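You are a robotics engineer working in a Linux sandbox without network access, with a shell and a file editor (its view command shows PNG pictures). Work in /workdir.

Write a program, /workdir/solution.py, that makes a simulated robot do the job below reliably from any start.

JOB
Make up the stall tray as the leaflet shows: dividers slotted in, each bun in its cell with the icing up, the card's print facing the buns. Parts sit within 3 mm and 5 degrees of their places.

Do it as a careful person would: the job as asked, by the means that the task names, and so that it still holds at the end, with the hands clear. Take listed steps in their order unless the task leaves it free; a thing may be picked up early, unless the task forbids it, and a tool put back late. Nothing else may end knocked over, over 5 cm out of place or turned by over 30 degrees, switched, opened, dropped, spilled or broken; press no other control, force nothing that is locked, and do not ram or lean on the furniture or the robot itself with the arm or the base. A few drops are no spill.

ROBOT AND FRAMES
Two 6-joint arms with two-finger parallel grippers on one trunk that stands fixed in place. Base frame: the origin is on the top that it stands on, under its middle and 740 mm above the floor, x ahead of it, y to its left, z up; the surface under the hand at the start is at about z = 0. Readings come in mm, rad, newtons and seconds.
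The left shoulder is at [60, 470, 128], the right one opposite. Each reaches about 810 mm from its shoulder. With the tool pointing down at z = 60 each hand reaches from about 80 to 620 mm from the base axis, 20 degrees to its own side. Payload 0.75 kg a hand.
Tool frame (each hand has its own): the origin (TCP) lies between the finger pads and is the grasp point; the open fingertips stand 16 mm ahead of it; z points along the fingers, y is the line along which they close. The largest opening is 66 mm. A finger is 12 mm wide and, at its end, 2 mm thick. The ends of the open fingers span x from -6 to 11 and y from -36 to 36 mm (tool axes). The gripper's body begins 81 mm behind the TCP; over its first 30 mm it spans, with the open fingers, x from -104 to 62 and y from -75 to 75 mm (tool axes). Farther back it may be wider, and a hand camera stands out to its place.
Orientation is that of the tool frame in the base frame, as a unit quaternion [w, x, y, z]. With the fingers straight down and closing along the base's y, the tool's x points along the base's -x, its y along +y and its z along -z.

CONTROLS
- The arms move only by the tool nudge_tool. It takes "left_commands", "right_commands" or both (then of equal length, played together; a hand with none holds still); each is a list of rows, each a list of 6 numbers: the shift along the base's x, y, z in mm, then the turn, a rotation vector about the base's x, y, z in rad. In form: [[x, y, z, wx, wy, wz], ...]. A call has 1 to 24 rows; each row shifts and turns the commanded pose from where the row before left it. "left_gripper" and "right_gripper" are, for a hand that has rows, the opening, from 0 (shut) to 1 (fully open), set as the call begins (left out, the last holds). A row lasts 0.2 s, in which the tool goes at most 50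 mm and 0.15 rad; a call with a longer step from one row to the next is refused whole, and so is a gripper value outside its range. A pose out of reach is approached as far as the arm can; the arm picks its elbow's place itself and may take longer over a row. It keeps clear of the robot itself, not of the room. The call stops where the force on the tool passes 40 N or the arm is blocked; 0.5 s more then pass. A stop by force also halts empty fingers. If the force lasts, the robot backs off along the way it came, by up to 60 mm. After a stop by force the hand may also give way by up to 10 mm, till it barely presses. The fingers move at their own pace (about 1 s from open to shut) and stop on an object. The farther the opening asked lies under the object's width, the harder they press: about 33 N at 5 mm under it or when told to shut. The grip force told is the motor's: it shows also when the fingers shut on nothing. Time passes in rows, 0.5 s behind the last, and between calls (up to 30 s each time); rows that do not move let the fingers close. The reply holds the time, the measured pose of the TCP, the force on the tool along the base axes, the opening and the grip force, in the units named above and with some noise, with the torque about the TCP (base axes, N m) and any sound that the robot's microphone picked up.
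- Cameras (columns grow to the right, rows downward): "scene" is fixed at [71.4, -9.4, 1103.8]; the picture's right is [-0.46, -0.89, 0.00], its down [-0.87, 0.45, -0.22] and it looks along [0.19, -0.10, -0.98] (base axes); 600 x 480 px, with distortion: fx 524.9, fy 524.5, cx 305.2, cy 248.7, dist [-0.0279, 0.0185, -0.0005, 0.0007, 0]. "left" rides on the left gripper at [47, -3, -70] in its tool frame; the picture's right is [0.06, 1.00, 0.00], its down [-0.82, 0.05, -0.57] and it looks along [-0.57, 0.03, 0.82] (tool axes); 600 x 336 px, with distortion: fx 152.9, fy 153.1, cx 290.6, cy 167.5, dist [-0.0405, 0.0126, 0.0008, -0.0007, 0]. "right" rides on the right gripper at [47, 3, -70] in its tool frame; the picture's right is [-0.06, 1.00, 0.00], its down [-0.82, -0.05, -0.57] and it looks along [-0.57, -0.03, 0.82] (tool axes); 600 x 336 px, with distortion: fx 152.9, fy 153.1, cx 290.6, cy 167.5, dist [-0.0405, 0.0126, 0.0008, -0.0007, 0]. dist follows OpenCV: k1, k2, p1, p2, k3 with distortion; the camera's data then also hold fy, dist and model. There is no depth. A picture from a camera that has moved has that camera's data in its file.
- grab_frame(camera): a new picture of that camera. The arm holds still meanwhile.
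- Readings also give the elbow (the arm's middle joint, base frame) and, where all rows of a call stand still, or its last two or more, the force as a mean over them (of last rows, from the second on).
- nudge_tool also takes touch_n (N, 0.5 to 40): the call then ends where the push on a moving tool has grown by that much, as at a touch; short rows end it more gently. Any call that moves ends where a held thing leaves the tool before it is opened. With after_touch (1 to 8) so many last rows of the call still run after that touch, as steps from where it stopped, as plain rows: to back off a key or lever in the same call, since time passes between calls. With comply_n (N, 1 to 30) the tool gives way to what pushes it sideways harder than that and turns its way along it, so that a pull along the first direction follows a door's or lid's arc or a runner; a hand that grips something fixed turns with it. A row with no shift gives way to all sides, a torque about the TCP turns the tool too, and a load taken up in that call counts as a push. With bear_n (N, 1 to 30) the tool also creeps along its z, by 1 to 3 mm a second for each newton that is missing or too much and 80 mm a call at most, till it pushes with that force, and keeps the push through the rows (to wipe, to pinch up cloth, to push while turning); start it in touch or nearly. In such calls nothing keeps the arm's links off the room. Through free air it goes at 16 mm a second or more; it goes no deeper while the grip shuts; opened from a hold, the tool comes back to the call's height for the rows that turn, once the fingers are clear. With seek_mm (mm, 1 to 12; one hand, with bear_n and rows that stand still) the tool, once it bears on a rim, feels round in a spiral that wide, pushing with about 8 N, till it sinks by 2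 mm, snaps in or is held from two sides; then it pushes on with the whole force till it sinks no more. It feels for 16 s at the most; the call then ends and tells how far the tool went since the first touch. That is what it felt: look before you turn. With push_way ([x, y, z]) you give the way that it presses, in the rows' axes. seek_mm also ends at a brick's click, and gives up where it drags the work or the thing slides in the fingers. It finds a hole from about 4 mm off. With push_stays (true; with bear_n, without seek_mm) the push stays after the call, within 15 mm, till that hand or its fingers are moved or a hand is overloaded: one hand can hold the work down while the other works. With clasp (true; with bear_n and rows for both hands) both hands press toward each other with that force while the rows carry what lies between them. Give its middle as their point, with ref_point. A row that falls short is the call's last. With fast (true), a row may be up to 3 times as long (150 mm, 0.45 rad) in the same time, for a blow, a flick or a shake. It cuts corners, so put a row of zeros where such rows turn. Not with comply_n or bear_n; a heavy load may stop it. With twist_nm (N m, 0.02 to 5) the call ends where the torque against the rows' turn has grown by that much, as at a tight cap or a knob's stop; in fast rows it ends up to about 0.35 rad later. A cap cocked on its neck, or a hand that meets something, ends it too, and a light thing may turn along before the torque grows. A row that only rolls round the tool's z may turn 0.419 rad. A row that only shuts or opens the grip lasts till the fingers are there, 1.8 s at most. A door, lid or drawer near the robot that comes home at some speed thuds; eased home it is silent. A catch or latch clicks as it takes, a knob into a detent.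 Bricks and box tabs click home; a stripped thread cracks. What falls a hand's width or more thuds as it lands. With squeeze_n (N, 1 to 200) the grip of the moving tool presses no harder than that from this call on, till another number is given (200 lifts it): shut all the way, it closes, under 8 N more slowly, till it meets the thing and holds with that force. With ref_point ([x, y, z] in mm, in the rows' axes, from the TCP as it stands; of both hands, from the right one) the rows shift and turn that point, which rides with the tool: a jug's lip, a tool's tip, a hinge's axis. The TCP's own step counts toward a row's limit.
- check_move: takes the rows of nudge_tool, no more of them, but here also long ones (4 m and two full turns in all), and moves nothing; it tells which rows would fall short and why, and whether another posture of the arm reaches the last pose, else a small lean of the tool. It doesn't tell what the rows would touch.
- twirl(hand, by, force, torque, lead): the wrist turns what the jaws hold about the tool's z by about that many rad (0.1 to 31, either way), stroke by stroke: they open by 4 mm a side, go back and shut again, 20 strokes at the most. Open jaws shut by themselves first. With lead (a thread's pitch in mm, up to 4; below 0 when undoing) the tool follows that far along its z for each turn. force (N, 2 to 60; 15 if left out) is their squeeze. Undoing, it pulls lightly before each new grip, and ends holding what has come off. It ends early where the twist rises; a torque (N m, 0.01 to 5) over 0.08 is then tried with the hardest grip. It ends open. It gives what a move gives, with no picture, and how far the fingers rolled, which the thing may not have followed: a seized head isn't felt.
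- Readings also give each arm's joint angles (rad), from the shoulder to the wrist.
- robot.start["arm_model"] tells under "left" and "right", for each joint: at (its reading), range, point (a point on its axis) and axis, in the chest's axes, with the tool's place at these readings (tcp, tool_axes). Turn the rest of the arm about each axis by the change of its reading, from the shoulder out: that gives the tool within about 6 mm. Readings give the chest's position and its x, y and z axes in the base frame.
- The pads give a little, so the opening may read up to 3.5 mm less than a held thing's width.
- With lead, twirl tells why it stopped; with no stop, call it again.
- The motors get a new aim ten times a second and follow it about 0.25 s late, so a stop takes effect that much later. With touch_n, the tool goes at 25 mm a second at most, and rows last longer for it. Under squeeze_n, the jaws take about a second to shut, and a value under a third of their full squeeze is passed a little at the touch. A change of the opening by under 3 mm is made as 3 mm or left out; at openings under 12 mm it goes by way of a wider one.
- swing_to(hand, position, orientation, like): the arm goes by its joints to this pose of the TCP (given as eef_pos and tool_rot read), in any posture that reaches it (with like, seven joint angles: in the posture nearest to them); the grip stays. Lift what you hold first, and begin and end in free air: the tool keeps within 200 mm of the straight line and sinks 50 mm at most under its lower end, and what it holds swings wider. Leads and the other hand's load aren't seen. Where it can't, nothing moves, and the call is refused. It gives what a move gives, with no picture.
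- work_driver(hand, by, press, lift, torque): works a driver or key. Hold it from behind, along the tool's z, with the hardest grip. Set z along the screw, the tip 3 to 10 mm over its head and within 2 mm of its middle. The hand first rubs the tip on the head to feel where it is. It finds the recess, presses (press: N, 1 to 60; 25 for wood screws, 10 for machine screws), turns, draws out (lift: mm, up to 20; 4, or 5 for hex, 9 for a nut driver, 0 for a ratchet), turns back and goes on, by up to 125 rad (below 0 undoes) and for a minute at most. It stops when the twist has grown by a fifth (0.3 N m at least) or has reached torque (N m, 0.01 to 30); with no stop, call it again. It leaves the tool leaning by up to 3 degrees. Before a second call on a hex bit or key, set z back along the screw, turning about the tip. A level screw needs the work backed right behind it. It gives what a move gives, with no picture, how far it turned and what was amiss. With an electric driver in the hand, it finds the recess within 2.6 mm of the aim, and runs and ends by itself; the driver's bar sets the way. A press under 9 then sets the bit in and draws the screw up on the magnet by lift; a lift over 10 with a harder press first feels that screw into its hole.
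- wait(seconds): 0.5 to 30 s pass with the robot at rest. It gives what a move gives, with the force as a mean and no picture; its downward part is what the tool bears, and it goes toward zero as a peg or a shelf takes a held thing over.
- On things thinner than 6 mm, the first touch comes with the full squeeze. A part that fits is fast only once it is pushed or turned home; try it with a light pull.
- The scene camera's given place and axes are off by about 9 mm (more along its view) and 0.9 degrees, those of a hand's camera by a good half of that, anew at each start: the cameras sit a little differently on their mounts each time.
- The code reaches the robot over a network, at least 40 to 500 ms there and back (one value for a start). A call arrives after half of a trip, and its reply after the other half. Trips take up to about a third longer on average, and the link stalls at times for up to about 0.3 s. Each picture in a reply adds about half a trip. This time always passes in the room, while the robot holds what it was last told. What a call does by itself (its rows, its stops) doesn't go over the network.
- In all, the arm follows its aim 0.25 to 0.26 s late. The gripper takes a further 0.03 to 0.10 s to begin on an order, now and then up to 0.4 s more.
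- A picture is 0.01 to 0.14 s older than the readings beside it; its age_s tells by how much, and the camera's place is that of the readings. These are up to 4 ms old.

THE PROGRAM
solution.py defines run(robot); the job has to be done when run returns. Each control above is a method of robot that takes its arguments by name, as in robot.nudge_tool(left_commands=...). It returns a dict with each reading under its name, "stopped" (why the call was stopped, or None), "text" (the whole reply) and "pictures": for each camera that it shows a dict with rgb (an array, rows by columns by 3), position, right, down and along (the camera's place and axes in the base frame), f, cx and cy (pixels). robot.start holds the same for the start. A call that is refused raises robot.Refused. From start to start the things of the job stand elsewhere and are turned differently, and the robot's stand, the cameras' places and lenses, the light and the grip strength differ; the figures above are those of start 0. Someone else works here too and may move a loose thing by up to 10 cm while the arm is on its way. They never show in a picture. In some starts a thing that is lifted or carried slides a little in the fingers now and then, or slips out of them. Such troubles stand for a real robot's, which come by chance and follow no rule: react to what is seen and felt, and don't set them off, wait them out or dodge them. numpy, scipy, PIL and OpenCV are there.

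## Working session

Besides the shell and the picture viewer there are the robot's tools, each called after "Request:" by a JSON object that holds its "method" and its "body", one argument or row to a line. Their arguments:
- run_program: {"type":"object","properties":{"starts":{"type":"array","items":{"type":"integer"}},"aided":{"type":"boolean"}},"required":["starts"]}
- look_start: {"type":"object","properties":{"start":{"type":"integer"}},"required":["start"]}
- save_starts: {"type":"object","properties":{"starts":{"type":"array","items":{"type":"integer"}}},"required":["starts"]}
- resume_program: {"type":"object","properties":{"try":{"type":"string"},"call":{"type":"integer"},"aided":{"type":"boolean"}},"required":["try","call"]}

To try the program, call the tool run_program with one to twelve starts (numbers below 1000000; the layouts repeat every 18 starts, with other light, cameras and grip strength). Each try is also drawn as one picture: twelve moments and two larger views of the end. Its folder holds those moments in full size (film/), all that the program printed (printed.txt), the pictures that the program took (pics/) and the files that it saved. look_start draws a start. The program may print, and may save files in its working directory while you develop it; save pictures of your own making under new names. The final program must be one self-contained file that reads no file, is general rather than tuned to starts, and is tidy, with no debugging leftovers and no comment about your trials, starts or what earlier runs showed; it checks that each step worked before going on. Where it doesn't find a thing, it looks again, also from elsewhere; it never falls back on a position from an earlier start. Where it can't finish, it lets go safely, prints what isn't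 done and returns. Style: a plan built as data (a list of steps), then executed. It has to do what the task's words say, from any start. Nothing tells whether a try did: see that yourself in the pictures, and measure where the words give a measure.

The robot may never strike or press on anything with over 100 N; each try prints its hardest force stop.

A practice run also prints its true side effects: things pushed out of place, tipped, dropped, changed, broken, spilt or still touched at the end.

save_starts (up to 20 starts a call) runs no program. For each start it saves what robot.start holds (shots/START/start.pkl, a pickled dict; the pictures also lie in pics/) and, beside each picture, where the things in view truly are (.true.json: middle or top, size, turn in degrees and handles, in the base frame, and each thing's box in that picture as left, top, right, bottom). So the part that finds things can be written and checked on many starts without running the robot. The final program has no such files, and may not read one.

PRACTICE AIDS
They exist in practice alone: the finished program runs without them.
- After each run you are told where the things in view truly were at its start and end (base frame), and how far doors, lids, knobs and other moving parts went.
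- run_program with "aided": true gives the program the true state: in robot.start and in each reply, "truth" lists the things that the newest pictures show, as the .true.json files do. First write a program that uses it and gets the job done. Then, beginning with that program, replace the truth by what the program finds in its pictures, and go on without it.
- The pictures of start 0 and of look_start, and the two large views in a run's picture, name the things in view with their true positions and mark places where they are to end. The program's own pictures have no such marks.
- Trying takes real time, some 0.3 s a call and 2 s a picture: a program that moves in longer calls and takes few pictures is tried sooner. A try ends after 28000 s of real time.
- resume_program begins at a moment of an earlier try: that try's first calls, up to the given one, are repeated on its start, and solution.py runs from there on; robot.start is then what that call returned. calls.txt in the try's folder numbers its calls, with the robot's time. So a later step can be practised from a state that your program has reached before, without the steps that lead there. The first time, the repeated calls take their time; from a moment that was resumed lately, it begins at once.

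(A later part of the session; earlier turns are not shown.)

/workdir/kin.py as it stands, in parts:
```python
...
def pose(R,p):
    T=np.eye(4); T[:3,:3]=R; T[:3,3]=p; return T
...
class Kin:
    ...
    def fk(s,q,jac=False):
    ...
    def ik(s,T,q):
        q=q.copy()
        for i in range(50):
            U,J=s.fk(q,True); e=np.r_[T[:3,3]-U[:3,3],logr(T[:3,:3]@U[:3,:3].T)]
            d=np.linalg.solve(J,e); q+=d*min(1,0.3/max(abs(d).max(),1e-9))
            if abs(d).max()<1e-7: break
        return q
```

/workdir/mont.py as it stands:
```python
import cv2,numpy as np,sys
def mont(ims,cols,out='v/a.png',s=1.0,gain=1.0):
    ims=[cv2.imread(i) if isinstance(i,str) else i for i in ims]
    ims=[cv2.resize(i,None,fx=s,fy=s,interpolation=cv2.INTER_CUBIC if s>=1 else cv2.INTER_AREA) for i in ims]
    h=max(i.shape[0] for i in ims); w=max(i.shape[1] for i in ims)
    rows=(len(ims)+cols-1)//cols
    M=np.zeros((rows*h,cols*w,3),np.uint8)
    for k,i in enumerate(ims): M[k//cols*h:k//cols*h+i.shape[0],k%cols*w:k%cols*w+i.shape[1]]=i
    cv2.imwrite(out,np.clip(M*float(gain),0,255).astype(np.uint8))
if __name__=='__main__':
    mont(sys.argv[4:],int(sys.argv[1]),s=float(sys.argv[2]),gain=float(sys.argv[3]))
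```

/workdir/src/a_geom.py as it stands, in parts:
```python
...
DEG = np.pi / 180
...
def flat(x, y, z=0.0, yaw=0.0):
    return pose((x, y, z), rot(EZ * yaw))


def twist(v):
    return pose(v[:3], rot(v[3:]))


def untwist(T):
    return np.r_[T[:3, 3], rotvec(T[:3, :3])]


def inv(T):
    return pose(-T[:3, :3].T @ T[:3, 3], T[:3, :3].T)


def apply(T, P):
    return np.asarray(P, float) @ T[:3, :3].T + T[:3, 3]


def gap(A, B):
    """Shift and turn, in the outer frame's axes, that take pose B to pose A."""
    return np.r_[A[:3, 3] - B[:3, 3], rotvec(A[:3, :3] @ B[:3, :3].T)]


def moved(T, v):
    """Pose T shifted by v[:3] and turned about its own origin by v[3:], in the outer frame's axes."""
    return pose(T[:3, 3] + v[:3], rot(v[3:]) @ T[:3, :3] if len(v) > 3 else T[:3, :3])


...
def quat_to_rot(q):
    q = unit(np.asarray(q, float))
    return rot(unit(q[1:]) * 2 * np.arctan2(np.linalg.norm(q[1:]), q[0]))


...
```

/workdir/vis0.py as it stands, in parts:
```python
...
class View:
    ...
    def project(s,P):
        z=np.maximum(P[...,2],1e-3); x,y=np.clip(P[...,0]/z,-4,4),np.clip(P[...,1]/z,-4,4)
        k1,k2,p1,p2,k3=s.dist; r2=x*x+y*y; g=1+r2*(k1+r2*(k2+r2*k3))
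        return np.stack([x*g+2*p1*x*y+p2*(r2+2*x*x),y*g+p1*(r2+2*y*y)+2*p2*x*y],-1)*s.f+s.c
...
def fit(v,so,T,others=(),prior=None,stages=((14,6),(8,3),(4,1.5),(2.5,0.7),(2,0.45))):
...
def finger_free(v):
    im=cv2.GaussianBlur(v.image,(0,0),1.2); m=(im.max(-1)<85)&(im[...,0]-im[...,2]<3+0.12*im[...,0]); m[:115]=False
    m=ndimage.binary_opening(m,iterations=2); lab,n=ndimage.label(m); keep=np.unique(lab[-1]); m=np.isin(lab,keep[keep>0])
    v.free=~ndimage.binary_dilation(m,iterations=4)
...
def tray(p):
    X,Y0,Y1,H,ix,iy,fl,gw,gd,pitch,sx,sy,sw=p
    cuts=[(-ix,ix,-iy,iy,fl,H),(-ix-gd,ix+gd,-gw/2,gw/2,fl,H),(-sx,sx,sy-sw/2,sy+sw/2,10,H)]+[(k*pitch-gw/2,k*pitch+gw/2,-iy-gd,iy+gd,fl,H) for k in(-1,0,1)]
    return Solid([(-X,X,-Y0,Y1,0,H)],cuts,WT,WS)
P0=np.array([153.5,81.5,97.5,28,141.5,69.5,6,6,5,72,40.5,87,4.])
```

View /workdir/v/a.png

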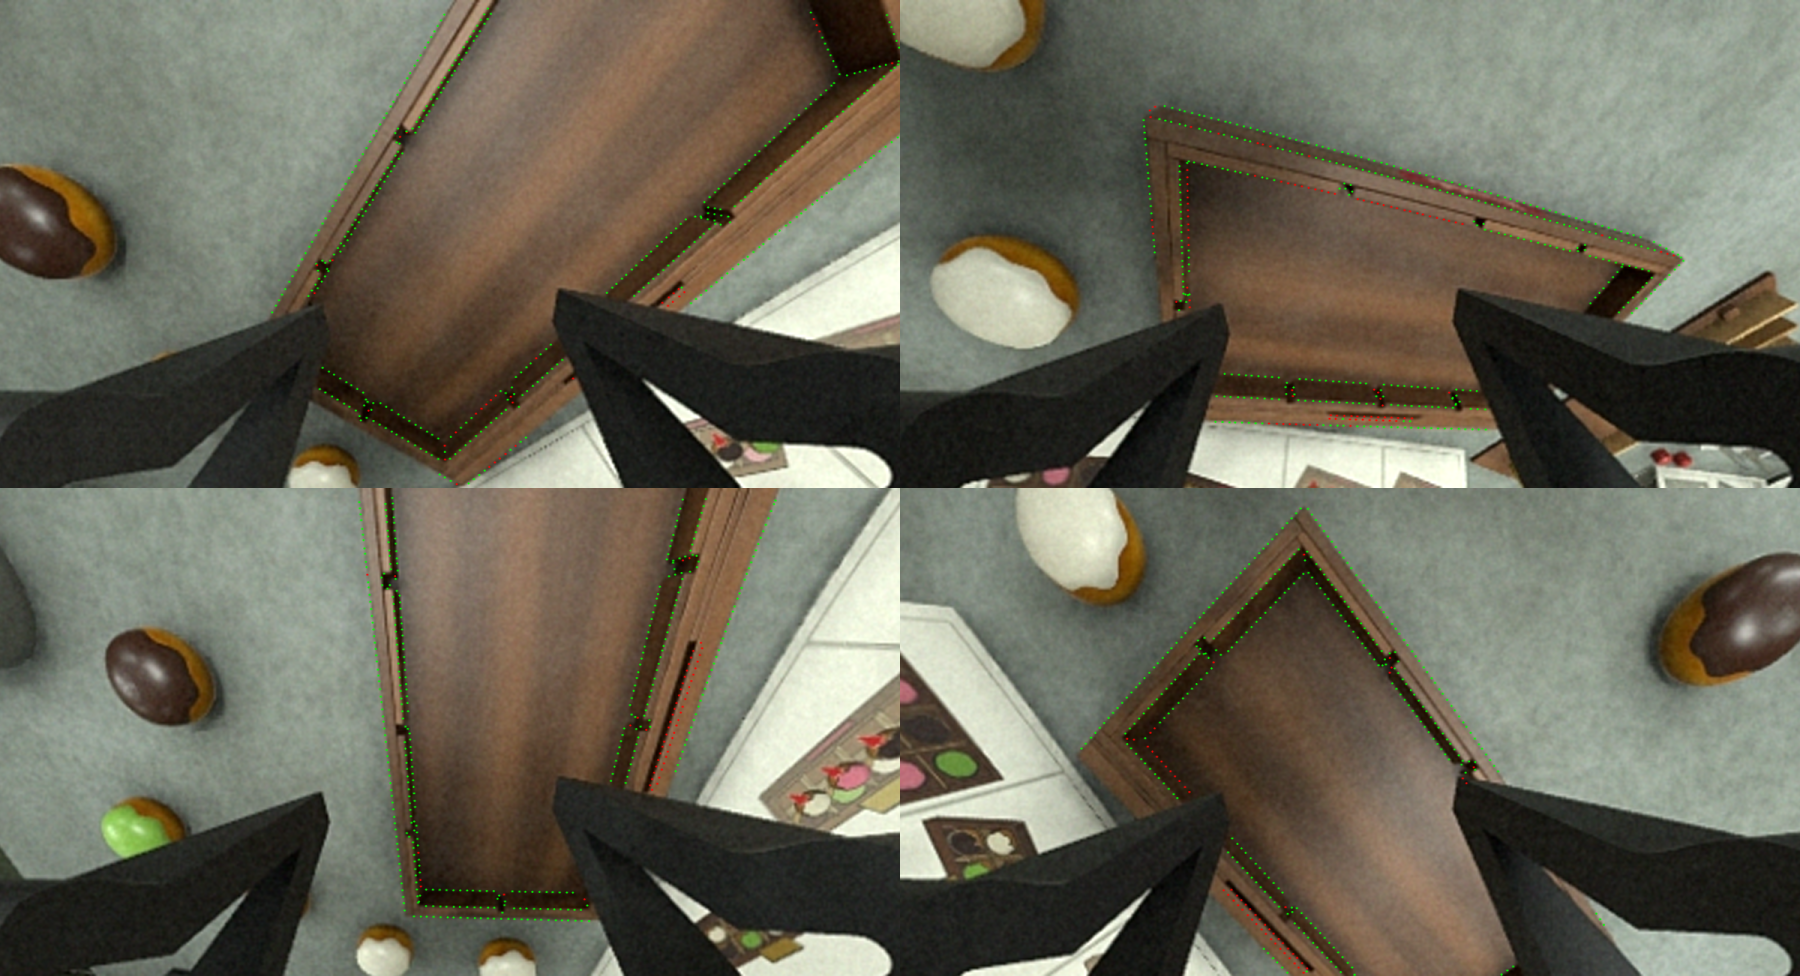

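```bash
cd /workdir; cat > t2.py <<'EOF'
from vis0 import *
import pickle,glob,time
from mont import mont
np.set_printoptions(precision=2,suppress=True,linewidth=160)
L=pickle.load(open(glob.glob('runs/005*/log.pkl')[0],'rb'))
p=P0.copy(); p[11]=84
so=tray(p); Tt=flat(367,-43,0,-82*DEG)@flat(0,-8); Te=flat(338,-126,0,-78*DEG)@flat(0,-8)
pics=[e for e in L if e[0]=='pic' and e[1]=='right']
R=[]; g0=np.r_[3,-5,10,3*DEG,3*DEG,0]
for k,e in enumerate(pics):
    v=View(e[2]['pictures']['right']); finger_free(v)
    best=None
    for TT in (Tt,Te,flat(360,-70,0,-82*DEG)@flat(0,-8),flat(350,-100,0,-80*DEG)@flat(0,-8)):
      for a,b in[(0,0),(.05,0),(-.05,0),(0,.05),(0,-.05)]:
        T,f=fit(v,so,twist([0,0,0,a,b,0])@inv(moved(v.told,g0))@TT)
        if f and (best is None or f['score']>best[1]['score']): best=T,f
      if best[1]['score']>0.7: break
    T,f=best
    g=gap(Tt@inv(T),v.told)
    if k>20: print(k,'%.2f'%f['score'],g[:3],g[3:]/DEG,e[3]['right_eef_pos'][2])
    if f['score']>0.6: R.append([k,v,T])
def joint(R,build,p,free,rounds=4):
  for rd in range(rounds):
    so=build(p); A=np.zeros((len(free),)*2); b=np.zeros(len(free)); sd=[build(p+0.01*np.eye(len(p))[j]) for j in free]; sc=[]
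    for r in R:
        k,v,T=r; T,f=fit(v,so,T,stages=((3,1),(2,.6))); r[2]=T; i=f['i']; n=f['n']; sc.append(f['score'])
        P=apply(T,so.points[i]); u=v.project(P); res=((f['uv']-u)*n).sum(1)
        G=np.stack([((v.project(P+0.01*e)-u)*n).sum(1)*100 for e in np.eye(3)],1); J=np.c_[G,np.cross(P,G)]
        def pts(s2): E=s2.edges[so.edge_of[i]]; return E[:,0]+so.share[i,None]*(E[:,1]-E[:,0])
        D=np.stack([(G*((pts(s2)-so.points[i])*100@T[:3,:3].T)).sum(1) for s2 in sd],1)
        w=np.sqrt(f['w'])[:,None]; J=J*w; D=D*w; res=res*w[:,0]
        Q=np.linalg.qr(J)[0]; D=D-Q@(Q.T@D); A+=D.T@D; b+=D.T@res
    p=p.copy(); p[free]+=np.linalg.solve(A+1e-3*np.eye(len(b)),b)*1.3; print(p,np.mean(sc))
  print(0.3*np.sqrt(np.diag(np.linalg.inv(A))))
  return p
print('X,Y0,Y1,H,ix,iy,fl,gw,gd,pitch,sx,sy,sw')
p=joint([r for r in R if r[0]>21],tray,p,list(range(1,13)),7)
so=tray(p)
for r in R: r[2],f=fit(r[1],so,r[2],stages=((3,1),(2,.6),(2,.45)))
pickle.dump([(k,T,v.told,pics[k][3]) for k,v,T in R],open('fit005.pkl','wb'))
EOF
python3 t2.py
```

```text
21 0.75 [ 2.3  -7.34 11.83] [ 3.12  3.08 -0.4 ] 128.6
22 0.78 [ 3.68 -6.87  8.56] [ 3.91  2.23 -0.42] 144.3
23 0.77 [ 0.96 -5.8   9.09] [3.11 2.3  0.  ] 167.5
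24 0.69 [ 1.14 -5.49  7.9 ] [ 3.6   1.77 -1.48] 123.9
25 0.76 [ 4.84 -5.58  5.56] [ 4.99  2.1  -0.18] 161.3
26 0.81 [ 0.71 -4.84 10.84] [2.5  3.71 0.37] 165.5
27 0.76 [ 0.92 -6.54 10.9 ] [ 2.74  3.36 -0.48] 117.1
28 0.78 [ 4.81 -6.74  7.09] [4.21 2.32 0.26] 153.7
29 0.79 [ 7.88 -5.08  4.18] [4.19 2.96 1.17] 144.6
30 0.79 [ 7.97 -5.26  4.56] [4.21 2.99 1.17] 144.2
31 0.79 [ 6.76 -5.75  7.02] [ 4.68  2.16 -0.48] 92.2
32 0.76 [ 5.91 -6.4   8.07] [ 4.6   1.68 -1.13] 73.9
33 0.75 [-2.03 -4.04  1.53] [ 3.58  3.82 -0.45] 130.6
34 0.75 [ 0.71 -9.18  8.41] [ 3.32  2.09 -1.91] 88.9
35 0.72 [ 5.16 -4.79  6.42] [ 4.52  2.22 -0.86] 85.4
36 0.74 [ 2.41 -2.66  1.86] [ 4.49  3.34 -0.58] 107.2
37 0.73 [ 7.26 -4.75  5.17] [3.66 3.8  0.68] 99.9
38 0.74 [ 3.13 -2.51 -0.67] [ 4.51  3.78 -0.24] 112.4
39 0.71 [-0.5  -7.14  3.39] [ 3.16  3.14 -1.02] 110.4
40 0.61 [ 7.02 -4.53  5.77] [3.33 3.86 0.79] 51.6
41 0.55 [3.06 8.91 5.86] [ 3.86  2.85 -2.56] 40.3
42 0.61 [3.12 9.27 4.29] [ 3.77  2.92 -2.5 ] 39.5
43 0.65 [ 7.94 10.77 10.54] [ 3.68  1.87 -2.97] 33.8
44 0.65 [ 7.52 10.41  8.59] [ 3.93  1.99 -2.25] 44.5
45 0.41 [ 4.11 -6.16  3.98] [ 4.37  2.35 -2.81] 28.8
46 0.73 [5.8  9.   7.79] [ 3.3   2.7  -2.97] 40.4
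47 0.65 [10.47  2.84  8.16] [ 3.22  3.69 -0.72] 35.9
48 0.36 [12.9  52.29  8.14] [ 2.95  2.87 -4.92] 40.1
49 0.63 [ 6.86 30.65  5.34] [ 3.18  2.39 -6.28] 33.5
50 0.29 [20.47 71.22  7.5 ] [ 5.11  2.74 -6.43] 26.3
51 0.47 [35.6  80.98  2.86] [ 3.17  3.52 -6.12] 48.0
52 0.44 [32.96 73.7   6.7 ] [ 3.61  2.1  -6.3 ] 42.5
53 0.37 [28.93 67.55  5.97] [ 5.64  5.56 -5.44] 29.8
54 0.67 [35.   95.29  5.47] [ 3.99  2.91 -5.2 ] 37.0
55 0.46 [43.57 70.31 10.96] [ 4.31  2.28 -6.37] 22.6
56 0.59 [36.02 66.31 11.15] [ 4.55  1.28 -6.2 ] 30.1
57 0.57 [28.46 73.03  8.61] [ 3.13  2.18 -6.15] 21.8
58 0.70 [34.8  80.01  5.55] [ 4.02  2.9  -4.58] 77.3
59 0.70 [34.95 79.94  5.52] [ 4.02  2.93 -4.58] 77.1
60 0.70 [35.47 79.87  5.78] [ 3.98  3.08 -4.62] 76.6
61 0.69 [34.9  79.97  5.69] [ 4.01  2.89 -4.62] 76.5
62 0.69 [34.83 79.89  5.7 ] [ 4.05  2.85 -4.62] 76.3
X,Y0,Y1,H,ix,iy,fl,gw,gd,pitch,sx,sy,sw
[153.5   81.17  97.54  28.73 141.7   69.66   7.58   6.44   4.99  72.02  41.26  83.38   4.28] 0.7585942444871072
[153.5   81.24  97.51  29.75 141.66  69.62   8.46   6.51   5.01  72.    41.46  83.48   4.29] 0.7815718793417324
[153.5   81.23  97.53  28.36 141.67  69.64   7.09   6.52   4.99  72.    41.45  83.46   4.29] 0.7828258649750917
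[153.5   81.23  97.54  29.84 141.67  69.64   8.56   6.53   5.    72.01  41.53  83.48   4.29] 0.7815058873273928
[153.5   81.22  97.52  28.45 141.66  69.63   7.18   6.53   4.99  72.01  41.45  83.46   4.29] 0.7826183967952869
[153.5   81.23  97.54  29.85 141.67  69.64   8.56   6.53   5.    72.02  41.48  83.48   4.29] 0.7815550926593764
[153.5   81.22  97.51  28.41 141.67  69.63   7.14   6.51   4.99  72.02  41.45  83.46   4.29] 0.7823651433353881
[0.01 0.01 0.34 0.01 0.01 0.34 0.02 0.01 0.01 0.05 0.01 0.02]
```

```bash
cd /workdir; cat > t3.py <<'EOF'
from vis0 import *
import kin
import pickle,glob
np.set_printoptions(precision=1,suppress=True,linewidth=170)
L=pickle.load(open(glob.glob('runs/005*/log.pkl')[0],'rb')); st=L[0][1]; h='right'; K=kin.Kin(st,h)
gs=[e for e in L if e[0]=='go' and e[1]==h]
for e in gs[66:92]:
    r=e[3]; Tr=pose(r[h+'_eef_pos'],quat_to_rot(r[h+'_tool_rot'])); g=gap(Tr,e[2]); q=np.array(r[h+'_joint angles'])[kin.J6]
    print(r['time'],e[2][:3,3],g[:3],g[3:]/DEG,np.round(q*57.3), r['text'].split('\n')[-1][:80] if 'chest axes' not in r['text'].split('\n')[-1] else '', [l for l in r['text'].split('\n') if not l.startswith(('left','right','chest','time'))])
qs=np.array([K.ik(pose(e[3][h+'_eef_pos'],quat_to_rot(e[3][h+'_tool_rot'])),np.array(e[3][h+'_joint angles'])[kin.J6]) for e in gs])
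q3=np.array([np.array(e[3][h+'_joint angles'])[kin.J6] for e in gs])
for j in range(6): print(j,abs(np.exp(2j*np.pi*q3[:,j]/(2*np.pi/4096)).mean()).round(2),abs(np.exp(2j*np.pi*qs[:,j]/(2*np.pi/4096)).mean()).round(2),(qs-q3)[:,j].std()*1e3)
EOF
python3 t3.py
```

```text
142.7 [333.3 -74.2 126.4] [-0.3 -3.5 -0.2] [-1.5 -0.5  0.3] [55. 27. 72. -0. 84. 96.]  []
146.1 [358.2 -90.1 159.7] [ -0.8   1.3 -15.4] [-1.6  0.6  0.1] [52. 24. 73. -0. 81. 30.]  []
149.5 [ 387.1 -107.8  185.4] [ -2.3  -0.2 -17.9] [-2.2  1.   0.2] [52. 23. 70. -9. 83. 57.]  []
152.7 [ 315.7 -140.4  131.4] [-0.5 -0.9 -7.5] [-1.3  0.4  0. ] [ 53.   6. 103.  -1.  59.  26.]  []
156.4 [388.3 -62.1 162.3] [-3.  -2.9 -1. ] [ 0.1  0.5 -0.2] [ 48.  29.  62.   9.  83. -30.]  []
164.5 [321.5 -46.1 166.5] [ 0.2 -0.  -1. ] [-1.8  0.1  0.1] [ 58.  32.  56.  -0.  95. 140.]  []
168.0 [346.5 -87.5 131.3] [ -0.6   1.4 -14.2] [-2.6  0.7 -0.1] [ 56.  27.  73.  -7.  82. 104.]  []
172.9 [385.5 -75.  155.2] [-2.1  0.4 -1.5] [ 0.  -0.3  0.2] [51. 33. 56. -1. 92. 14.]  []
176.1 [363.3 -76.2 144.7] [-1.4  0.1 -0.1] [ 0.8 -0.3  0. ] [ 55.  54.  22.  -8. 125.  -7.]  []
178.1 [ 355.6 -101.8  199.2] [  6.1  25.5 -55. ] [-2.  12.7 91.3] [ 55.  54.  22.  -8. 125.  -7.]  []
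181.1 [ 362.2 -122.1  162.6] [  4.7  24.3 -70.4] [ 6.9  1.5 92.1] [ 48.  44.  50.   7. 106.  14.]  []
183.9 [ 362.5 -134.8  143.8] [  4.1  22.8 -69.9] [ 4.6 -4.  92.2] [45. 38. 64. 10. 94. 23.]  []
192.0 [ 377.  -139.4  198.4] [  4.4  24.8 -67.8] [ 0.1 11.8 91.9] [  54.   23.   78.  -16.   77. -123.]  []
195.2 [ 369.1 -145.7  149.8] [  4.3  25.3 -60.9] [  3.4 -19.9  86.3] [  45.   14.  102.   12.   45. -175.]  []
203.4 [ 335.4 -104.4  134.5] [  5.2  24.9 -49.1] [ 4.3 -8.  88.7] [52. 37. 63.  6. 93.  1.]  []
207.7 [ 351.9 -139.7  170.3] [  5.8  28.  -63.1] [ 3.9 -5.7 87.8] [ 53.  29.  72.  -6.  86. -59.]  []
211.6 [320.5 -71.2 150.3] [  7.3  26.  -50.4] [-15.8  21.3  84.9] [ 63.  53.  33. -14. 116.   5.]  []
216.0 [ 376.3 -149.5  177.4] [  5.5  27.5 -65. ] [ 9.2 15.7 86.8] [ 53.  39.  56. -14. 104. -70.]  []
219.9 [329.9 -86.6 171.4] [  8.3  25.5 -61. ] [-16.5 -35.5  79.1] [ 60.  14.  98. -16.  43. -82.]  []
225.3 [341.3 -63.   91. ] [  4.7  25.1 -39.4] [-22.1  35.6  90.6] [ 63.  67.  17. -21. 121.  15.]  []
231.9 [ 371.7 -102.8   96.5] [  0.2  20.9 -56.2] [ 8.7 -2.4 98.8] [  52.   30.   84.   -1.   60. -131.]  []
234.8 [376.9 -93.4  82.7] [  2.8  21.2 -43.2] [  1.2 -12.   98.6] [  53.   30.   85.   -6.   55. -106.]  []
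243.1 [ 356.2 -146.5   88.5] [  3.   22.8 -54.7] [ -2.5   1.5 100. ] [46. 34. 79.  7. 78. 49.]  []
246.1 [ 349.9 -101.4   87.2] [  3.4  21.4 -42.7] [-7.5 -2.8 98.5] [52. 37. 70.  2. 80. 31.]  []
251.9 [ 372.8 -134.9   83.1] [  2.2  22.3 -54.3] [  5.6 -12.2  98. ] [ 50.  28.  90.  -4.  57. -92.]  []
255.3 [317.  -52.1  91.4] [  2.3  18.3 -51. ] [ 13.7 -24.5  94.2] [  56.   27.   90.   10.   48. -129.]  []
0 0.14 0.06 0.6642874117253568
1 0.07 0.1 1.5609890417219046
2 0.03 0.04 2.8136476696873145
3 0.15 0.06 1.0955839170872659
4 0.15 0.05 2.0445422376973497
5 0.09 0.07 1.217513682556927
```

```bash
cd /workdir; cat > t3.py <<'EOF'
from vis0 import *
import kin
import pickle,glob
np.set_printoptions(precision=1,suppress=True,linewidth=170)
L=pickle.load(open(glob.glob('runs/005*/log.pkl')[0],'rb')); st=L[0][1]; h='right'; K=kin.Kin(st,h)
gs=[e for e in L if e[0]=='go' and e[1]==h]
r=gs[75][3]; print(r['text']); print(r.keys(), r['stopped'])
for e in gs[74:76]: print(K.ik(e[2],np.array(gs[73][3][h+'_joint angles'])[kin.J6])/DEG)
F=pickle.load(open('fit005.pkl','rb')); F=[f for f in F if f[0]<=40]
Tt0=flat(367,-43,0,-82*DEG)@flat(0,-8)
Q=[];M=[];C=[]
for k,T,told,r in F:
    Tr=pose(r[h+'_eef_pos'],quat_to_rot(r[h+'_tool_rot'])); q=K.ik(Tr,np.array(r[h+'_joint angles'])[kin.J6]); M.append(inv(Tr)@told); 
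Mn=M[0]; print('mount',np.round(Mn,4).tolist(), np.std([untwist(m@inv(Mn)) for m in M],0)*[1,1,1,1e3,1e3,1e3])
for k,T,told,r in F:
    Q.append(K.ik(told@inv(Mn),np.array(r[h+'_joint angles'])[kin.J6])); C.append(inv(T))
def grav(q):
    T,J=K.fk(q,True); 
    # levers of the tool's weight
    P=T[:3,3]-120*T[:3,2]; return np.array([J[2,j]+np.cross(J[3:,j],P-T[:3,3])[2] for j in range(6)])
G=[grav(q) for q in Q]
def res(x,mode):
    Tt=moved(Tt0,np.r_[x[12:14],0,0,0,x[14]*1e-2]); out=[]
    for q,g,c in zip(Q,G,C):
        T=K.fk(q+x[:6]*1e-2+(x[15:21]*1e-4*g if mode else 0))@Mn@twist(x[6:12]*[1,1,1,1e-2,1e-2,1e-2])
        out.append(gap(Tt@c,T)*[1,1,1,200,200,200])
    return np.r_[np.ravel(out),x[:6]/5,x[6:9]/4,x[9:12]/.6,x[12:15]/.5,x[15:]/3]
for mode in(0,1):
    o=optimize.least_squares(res,np.zeros(21),args=(mode,)); x=o.x
    print('off deg',x[:6]*.573,'mount',x[6:9],x[9:12]*.573,'tray',x[12:15],'flex',x[15:])
    e=o.fun[:6*len(Q)].reshape(-1,6); print('rms',e.std(0)*[1,1,1,.286,.286,.286])
Tt=moved(Tt0,np.r_[x[12:14],0,0,0,x[14]*1e-2])
for f,q,c in zip(F,Q,C):
    qt=K.ik(Tt@c@inv(Mn@twist(x[6:12]*[1,1,1,1e-2,1e-2,1e-2])),q); print(f[0],np.round(q/DEG),(qt-q)*1e3)
EOF
python3 t3.py
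```

```text
time: 178.1
left_eef_pos: [300.6, 452.1, 252.5]
left_tool_rot: [0.002, 0.0, 1.0, 0.0]
left_wrist_force: [-1.1, 0.1, 1.2]
left_moment: [-0.04, 0.01, 0.03]
left_opening: 66.0
left_gripper_force: 0.0
left_joint angles: [0.075, -0.387, 0.0, 1.88, -0.002, 1.648, 0.073]
left_elbow: [2.1, 473.9, 428.0]
right_eef_pos: [361.7, -76.3, 144.2]
right_tool_rot: [-0.143, -0.48, 0.855, -0.135]
right_wrist_force: [1.5, 2.2, 2.4]
right_moment: [0.03, 0.08, 0.01]
right_opening: 66.0
right_gripper_force: 0.0
right_joint angles: [0.963, 0.942, 0.0, 0.386, -0.141, 2.187, -0.12]
right_elbow: [218.2, -241.9, 255.9]
right hand out of reach, approached as far as the arm can: row 1 (row 1: joint 5 at its end (1 is at the shoulder); short by 4.0 mm and 0.122 rad)
right joints allow a turn about the tool's z of: [3.142, -2.793]
chest position: [0.0, -0.1, 128.1]
chest axes: [[1.0, 0.0, 0.0], [0.0, 1.0, 0.0], [0.0, 0.0, 1.0]]
dict_keys(['stopped', 'text', 'time', 'left_eef_pos', 'left_tool_rot', 'left_wrist_force', 'left_moment', 'left_opening', 'left_gripper_force', 'left_joint angles', 'left_elbow', 'right_eef_pos', 'right_tool_rot', 'right_wrist_force', 'right_moment', 'right_opening', 'right_gripper_force', 'right_joint angles', 'right_elbow', 'right hand out of reach, approached as far as the arm can', "right joints allow a turn about the tool's z of", 'chest position', 'chest axes', 'pictures']) None
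[ 55.1  61.4   7.4  -9.4 133.2  -8.6]
[ 47.3  29.7  53.6   9.7 104.5  82.8]
mount [[-0.061, -0.8167, -0.5738, 47.729], [0.9981, -0.0509, -0.0337, 3.0887], [-0.0016, -0.5748, 0.8183, -70.4117], [0.0, 0.0, 0.0, 1.0]] [0.6 0.5 0.3 1.1 1.7 1. ]
off deg [-1.7 -0.9  0.7  4.8 -0.8 -1.7] mount [-1.9  3.6 -2.3] [-0.7 -0.2 -0.1] tray [ 0.9  1.4 -0.4] flex [0. 0. 0. 0. 0. 0.]
rms [0.8 0.5 0.6 0.1 0.2 0.1]
off deg [-1.7 -2.   0.9  4.8 -0.7 -1.6] mount [-1.8  3.  -1.5] [-0.7 -0.2 -0.1] tray [ 0.6  1.  -0.5] flex [-0.  -0.3  0.1 -1.2 -0.5 -0. ]
rms [0.8 0.5 0.5 0.1 0.2 0.2]
0 [55. 26. 72. -1. 83. 95.] [-30.2 -17.8  12.   83.9 -11.9 -30.1]
1 [55. 27. 71. -0. 84. 95.] [-29.6 -21.6  17.9  82.7 -16.3 -29.9]
2 [55. 27. 71.  0. 84. 96.] [-30.3 -20.4  15.9  83.9 -13.8 -31.3]
3 [56. 28. 70.  1. 85. 97.] [-29.3 -21.1  18.1  82.3 -16.6 -30.4]
4 [56. 29. 70.  2. 86. 97.] [-28.4 -21.3  19.5  80.4 -18.9 -28.7]
5 [57. 29. 69.  2. 86. 98.] [-27.3 -20.6  18.5  79.  -18.8 -26.8]
6 [56. 29. 69.  2. 86. 97.] [-27.8 -21.   18.6  79.5 -18.1 -28. ]
7 [56. 29. 70.  1. 85. 97.] [-29.9 -18.2  12.3  83.3 -11.4 -29.3]
8 [56. 29. 70.  1. 84. 96.] [-30.9 -16.4   8.9  85.5  -7.4 -29.2]
9 [55. 28. 71. -0. 83. 95.] [-31.2 -15.2   6.2  86.2  -5.2 -30.2]
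10 [55. 28. 72. -1. 83. 95.] [-31.7 -15.2   7.2  86.8  -6.3 -31. ]
11 [55. 27. 72. -1. 82. 95.] [-31.2 -15.6   7.6  86.   -6.5 -30.3]
12 [54. 26. 73. -2. 81. 94.] [-30.9 -13.9   5.3  85.8  -5.3 -30. ]
13 [54. 26. 74. -3. 81. 93.] [-32.9 -15.1   6.4  87.8  -6.  -33. ]
14 [54. 25. 74. -4. 80. 92.] [-33.5 -14.2   5.1  88.9  -4.4 -34.8]
15 [53. 25. 75. -4. 80. 92.] [-30.  -17.6  11.1  84.  -10.5 -30.1]
16 [53. 24. 75. -4. 80. 92.] [-31.  -16.2   8.7  86.   -8.4 -31.4]
17 [54. 24. 75. -3. 80. 93.] [-32.4 -14.2   5.5  87.7  -5.5 -33. ]
18 [54. 24. 74. -3. 81. 93.] [-31.1 -17.4  11.1  85.2 -10.7 -31.4]
19 [54. 25. 73. -2. 82. 94.] [-29.2 -18.4  13.1  83.5 -12.6 -29.1]
20 [55. 26. 72. -1. 83. 95.] [-29.3 -19.3  14.5  83.5 -13.7 -28.8]
21 [55. 26. 72. -0. 83. 95.] [-29.8 -20.2  16.3  83.6 -14.8 -30. ]
22 [52. 24. 72. -0. 81. 30.] [-32.  -20.4  16.8  84.9 -16.  -30.7]
23 [52. 23. 70. -9. 83. 57.] [-27.7 -18.4  13.1  80.9 -14.1 -26.7]
24 [ 53.   7. 103.  -1.  59.  26.] [-29.7 -23.2  16.9  83.3 -15.8 -30.2]
25 [ 48.  29.  61.   9.  83. -30.] [-35.6 -21.   23.8  91.2 -21.2 -36.7]
26 [ 58.  32.  56.  -0.  96. 140.] [-28.5  -8.8  -2.3  82.1  -2.5 -24.9]
27 [ 56.  27.  73.  -7.  82. 104.] [-29.8 -17.8  11.3  85.1 -10.  -31.3]
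28 [51. 33. 56. -1. 92. 14.] [-33.9 -17.2  15.2  88.1 -14.8 -31.3]
29 [ 55.  55.  20.  -8. 126.  -7.] [-28.7 -34.5  50.   87.8 -34.9 -18. ]
30 [ 55.  55.  20.  -8. 126.  -7.] [-29.2 -30.7  41.4  88.2 -29.5 -18.7]
31 [ 48.  44.  50.   7. 106.  14.] [-30.7 -18.9  19.6  83.4 -19.5 -27.7]
32 [45. 39. 64. 10. 94. 23.] [-30.9 -21.5  23.4  81.7 -21.2 -30. ]
33 [  54.   23.   78.  -16.   77. -123.] [-26.6 -20.   16.   81.5 -15.9 -26.3]
34 [  45.   14.  102.   12.   44. -175.] [-28.1 -22.7  19.7  80.9 -16.6 -27. ]
35 [52. 37. 62.  6. 93.  1.] [-30.3 -21.5  22.1  82.5 -20.5 -29.4]
36 [ 53.  29.  72.  -7.  86. -59.] [-30.5 -16.8  11.9  84.9 -13.4 -31.5]
37 [ 63.  54.  32. -14. 116.   5.] [-28.3 -24.1  27.2  86.4 -21.9 -22.6]
38 [ 53.  40.  55. -14. 104. -71.] [-28.8 -16.   12.5  84.2 -14.3 -27.7]
39 [ 60.  15.  98. -16.  43. -82.] [-27.9 -22.2  15.6  88.  -13.3 -34.1]
40 [ 63.  70.  11. -22. 123.  14.] [-26.4 -85.4 150.8 101.  -80.1   9. ]
```

```bash
cd /workdir
cat > t4.py <<'EOF'
from vis0 import *
import pickle,glob
from mont import mont
L=pickle.load(open(glob.glob('runs/005*/log.pkl')[0],'rb'))
pics=[e for e in L if e[0]=='pic' and e[1]=='right']
print([e[3]['right_opening'] for e in pics[-6:]])
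A=np.stack([e[2]['pictures']['right']['rgb'] for e in pics[22:58]]).astype(float)
m=np.percentile(A,75,axis=0)
im=(np.clip(m/160,0,1)**0.6*255).astype(np.uint8)[110:,:,::-1]
im=cv2.resize(im,None,fx=3,fy=3,interpolation=cv2.INTER_CUBIC)
b=(np.clip(pics[-2][2]['pictures']['right']['rgb']/160,0,1)**0.6*255).astype(np.uint8)[110:,:,::-1]
b=cv2.resize(b,None,fx=3,fy=3,interpolation=cv2.INTER_CUBIC)
cv2.imwrite('v/a.png',np.vstack([im,b[:450]]))
EOF
python3 t4.py
```

```text
[66.0, 49.9, 32.9, 17.0, 6.0, 0.0]
```

View /workdir/v/a.png

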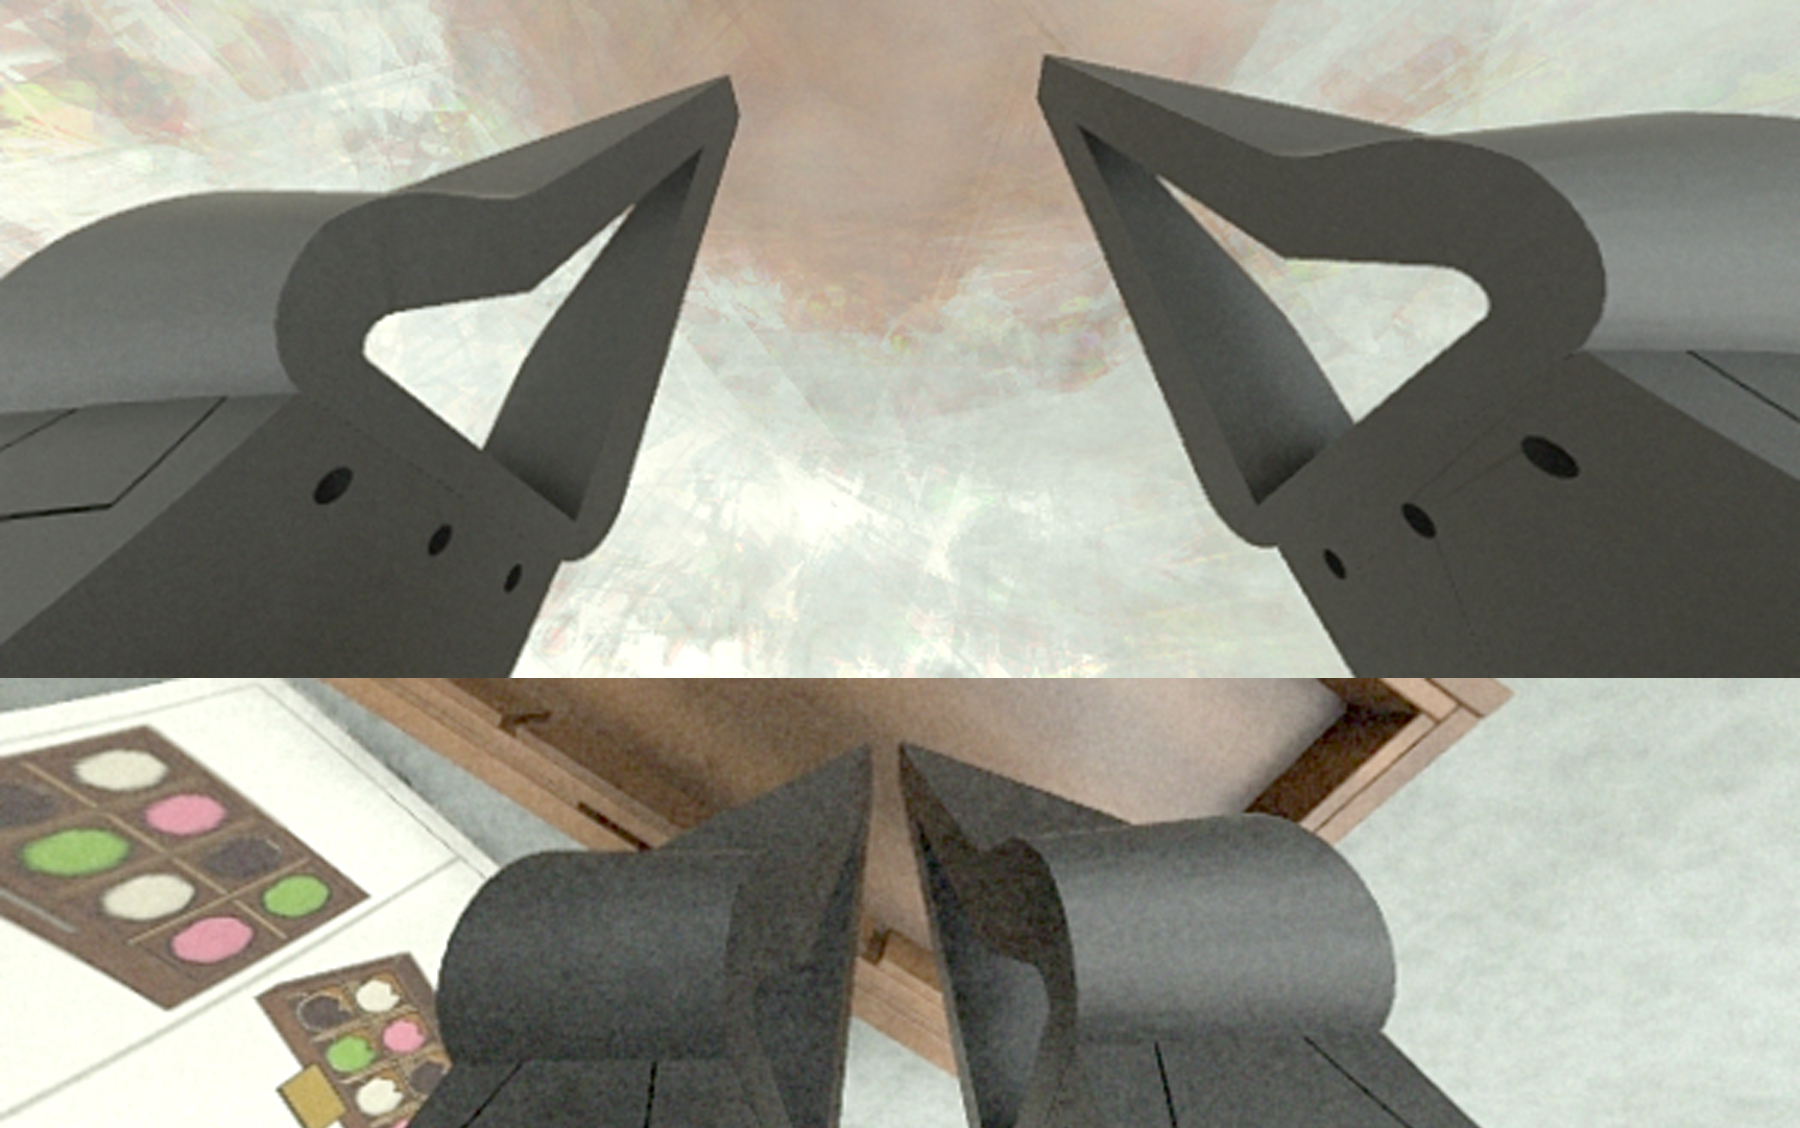

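```bash
cd /workdir; cat > t5.py <<'EOF'
from vis0 import *
import pickle,glob
np.set_printoptions(precision=2,suppress=True,linewidth=170)
L=pickle.load(open(glob.glob('runs/005*/log.pkl')[0],'rb'))
pics=[e for e in L if e[0]=='pic' and e[1]=='right']
S=[pickle.load(open(f'shots/{i}/start.pkl','rb')) for i in range(18)]
MN={}
for h in('left','right'):
    Ms=[inv(pose(s[h+'_eef_pos'],quat_to_rot(s[h+'_tool_rot'])))@View(s['pictures'][h]).told for s in S]
    d=np.array([untwist(inv(Ms[0])@m) for m in Ms]); MN[h]=Ms[0]@twist(d.mean(0)); print(h,np.round(untwist(MN[h]),4).tolist(),d.std(0)*[1,1,1,1e3,1e3,1e3],[ (s['pictures'][h]['f'],s['pictures'][h]['cx']) for s in S[:4]])
v=View(pics[0][2]['pictures']['right']); M=MN['right']@twist(np.r_[-1.9,3.3,-2,-.7*DEG,-.2*DEG,-.1*DEG])
px=lambda p:(np.array(p)+.5)/3-.5+[0,110]
pts=dict(A=((728,76),(1045,55)),B=((738,116),(1038,97)),C=((625,490),(1207,487)),D0=((722,77),(1052,56)),D1=((400,188),(1425,132)),E=((636,203),(1157,175)),F=((536,290),(1284,257)),G=((395,312),(1450,266)),H=((372,362),(1480,320)),I=((484,447),(1355,420)),J=((562,560),(1277,547)),K=((510,678),(1353,678)),
  kink=((520,200),(1290,157)),bul1=((390,192),(1430,138)),bul2=((276,320),(1605,280)),bul3=((300,393),(1580,350)))
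P={}
for k,(a,b) in pts.items():
    f=lambda x:np.r_[v.project(apply(inv(M),x*[1,-1,1]))-px(a),v.project(apply(inv(M),x))-px(b)]
    o=optimize.least_squares(f,np.array([0,33,-10.])); P[k]=o.x-[0,33,0]; print(k,P[k],o.fun)
pickle.dump((MN,P),open('fing0.pkl','wb'))
EOF
python3 t5.py
```

```text
left [47.2051, -2.9418, -70.0181, -0.49, -0.461, 1.4597] [0.38 0.25 0.21 0.91 1.23 1.32] [(152.9, 290.6), (152.9, 290.6), (152.9, 290.6), (152.9, 290.6)]
right [47.208, 2.6684, -70.0647, -0.4685, -0.4974, 1.5745] [0.89 0.56 0.71 0.98 1.06 1.21] [(152.9, 290.6), (152.9, 290.6), (152.9, 290.6), (152.9, 290.6)]
A [-158.25  147.99  419.61] [-0.04 -0.61  0.03  0.6 ]
B [-122.01   85.48  249.28] [-0.03 -0.59  0.03  0.57]
C [-206754.08  116166.54   71383.2 ] [-1.73  1.8  -1.65 -1.56]
D0 [-382.21  360.52  955.01] [-0.03 -0.5   0.02  0.49]
D1 [-104495.04  214524.5   154131.98] [-0.99 -1.19 -0.71  1.17]
E [-37787.19  35441.58  48736.9 ] [-0.24 -0.71 -0.16  0.71]
F [-143434.04  156075.87  127271.92] [-1.75 -0.57 -1.52  0.68]
G [-143866.14  214135.3   118939.48] [-1.83 -1.1  -1.43  1.16]
H [-232006.08  323768.68  153782.78] [-1.12 -1.   -0.85  1.01]
I [-199649.35  184217.15   88580.52] [-0.98 -0.73 -0.82  0.77]
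J [-180229.03  113142.01   44107.06] [-0.71 -0.24 -0.62  0.29]
K [-239339.46  150036.55   24364.36] [-0.93  0.17 -0.78 -0.06]
kink [-79670.21 115121.43 107699.7 ] [-1.36 -1.2  -1.11  1.24]
bul1 [-148.34  364.76  206.05] [-0.04 -0.83  0.03  0.77]
bul2 [-192681.16  349321.07  152156.62] [-1.68  1.18 -1.25 -0.89]
bul3 [-298617.96  450794.39  174562.05] [-1.49 -1.12 -1.06  1.13]
```

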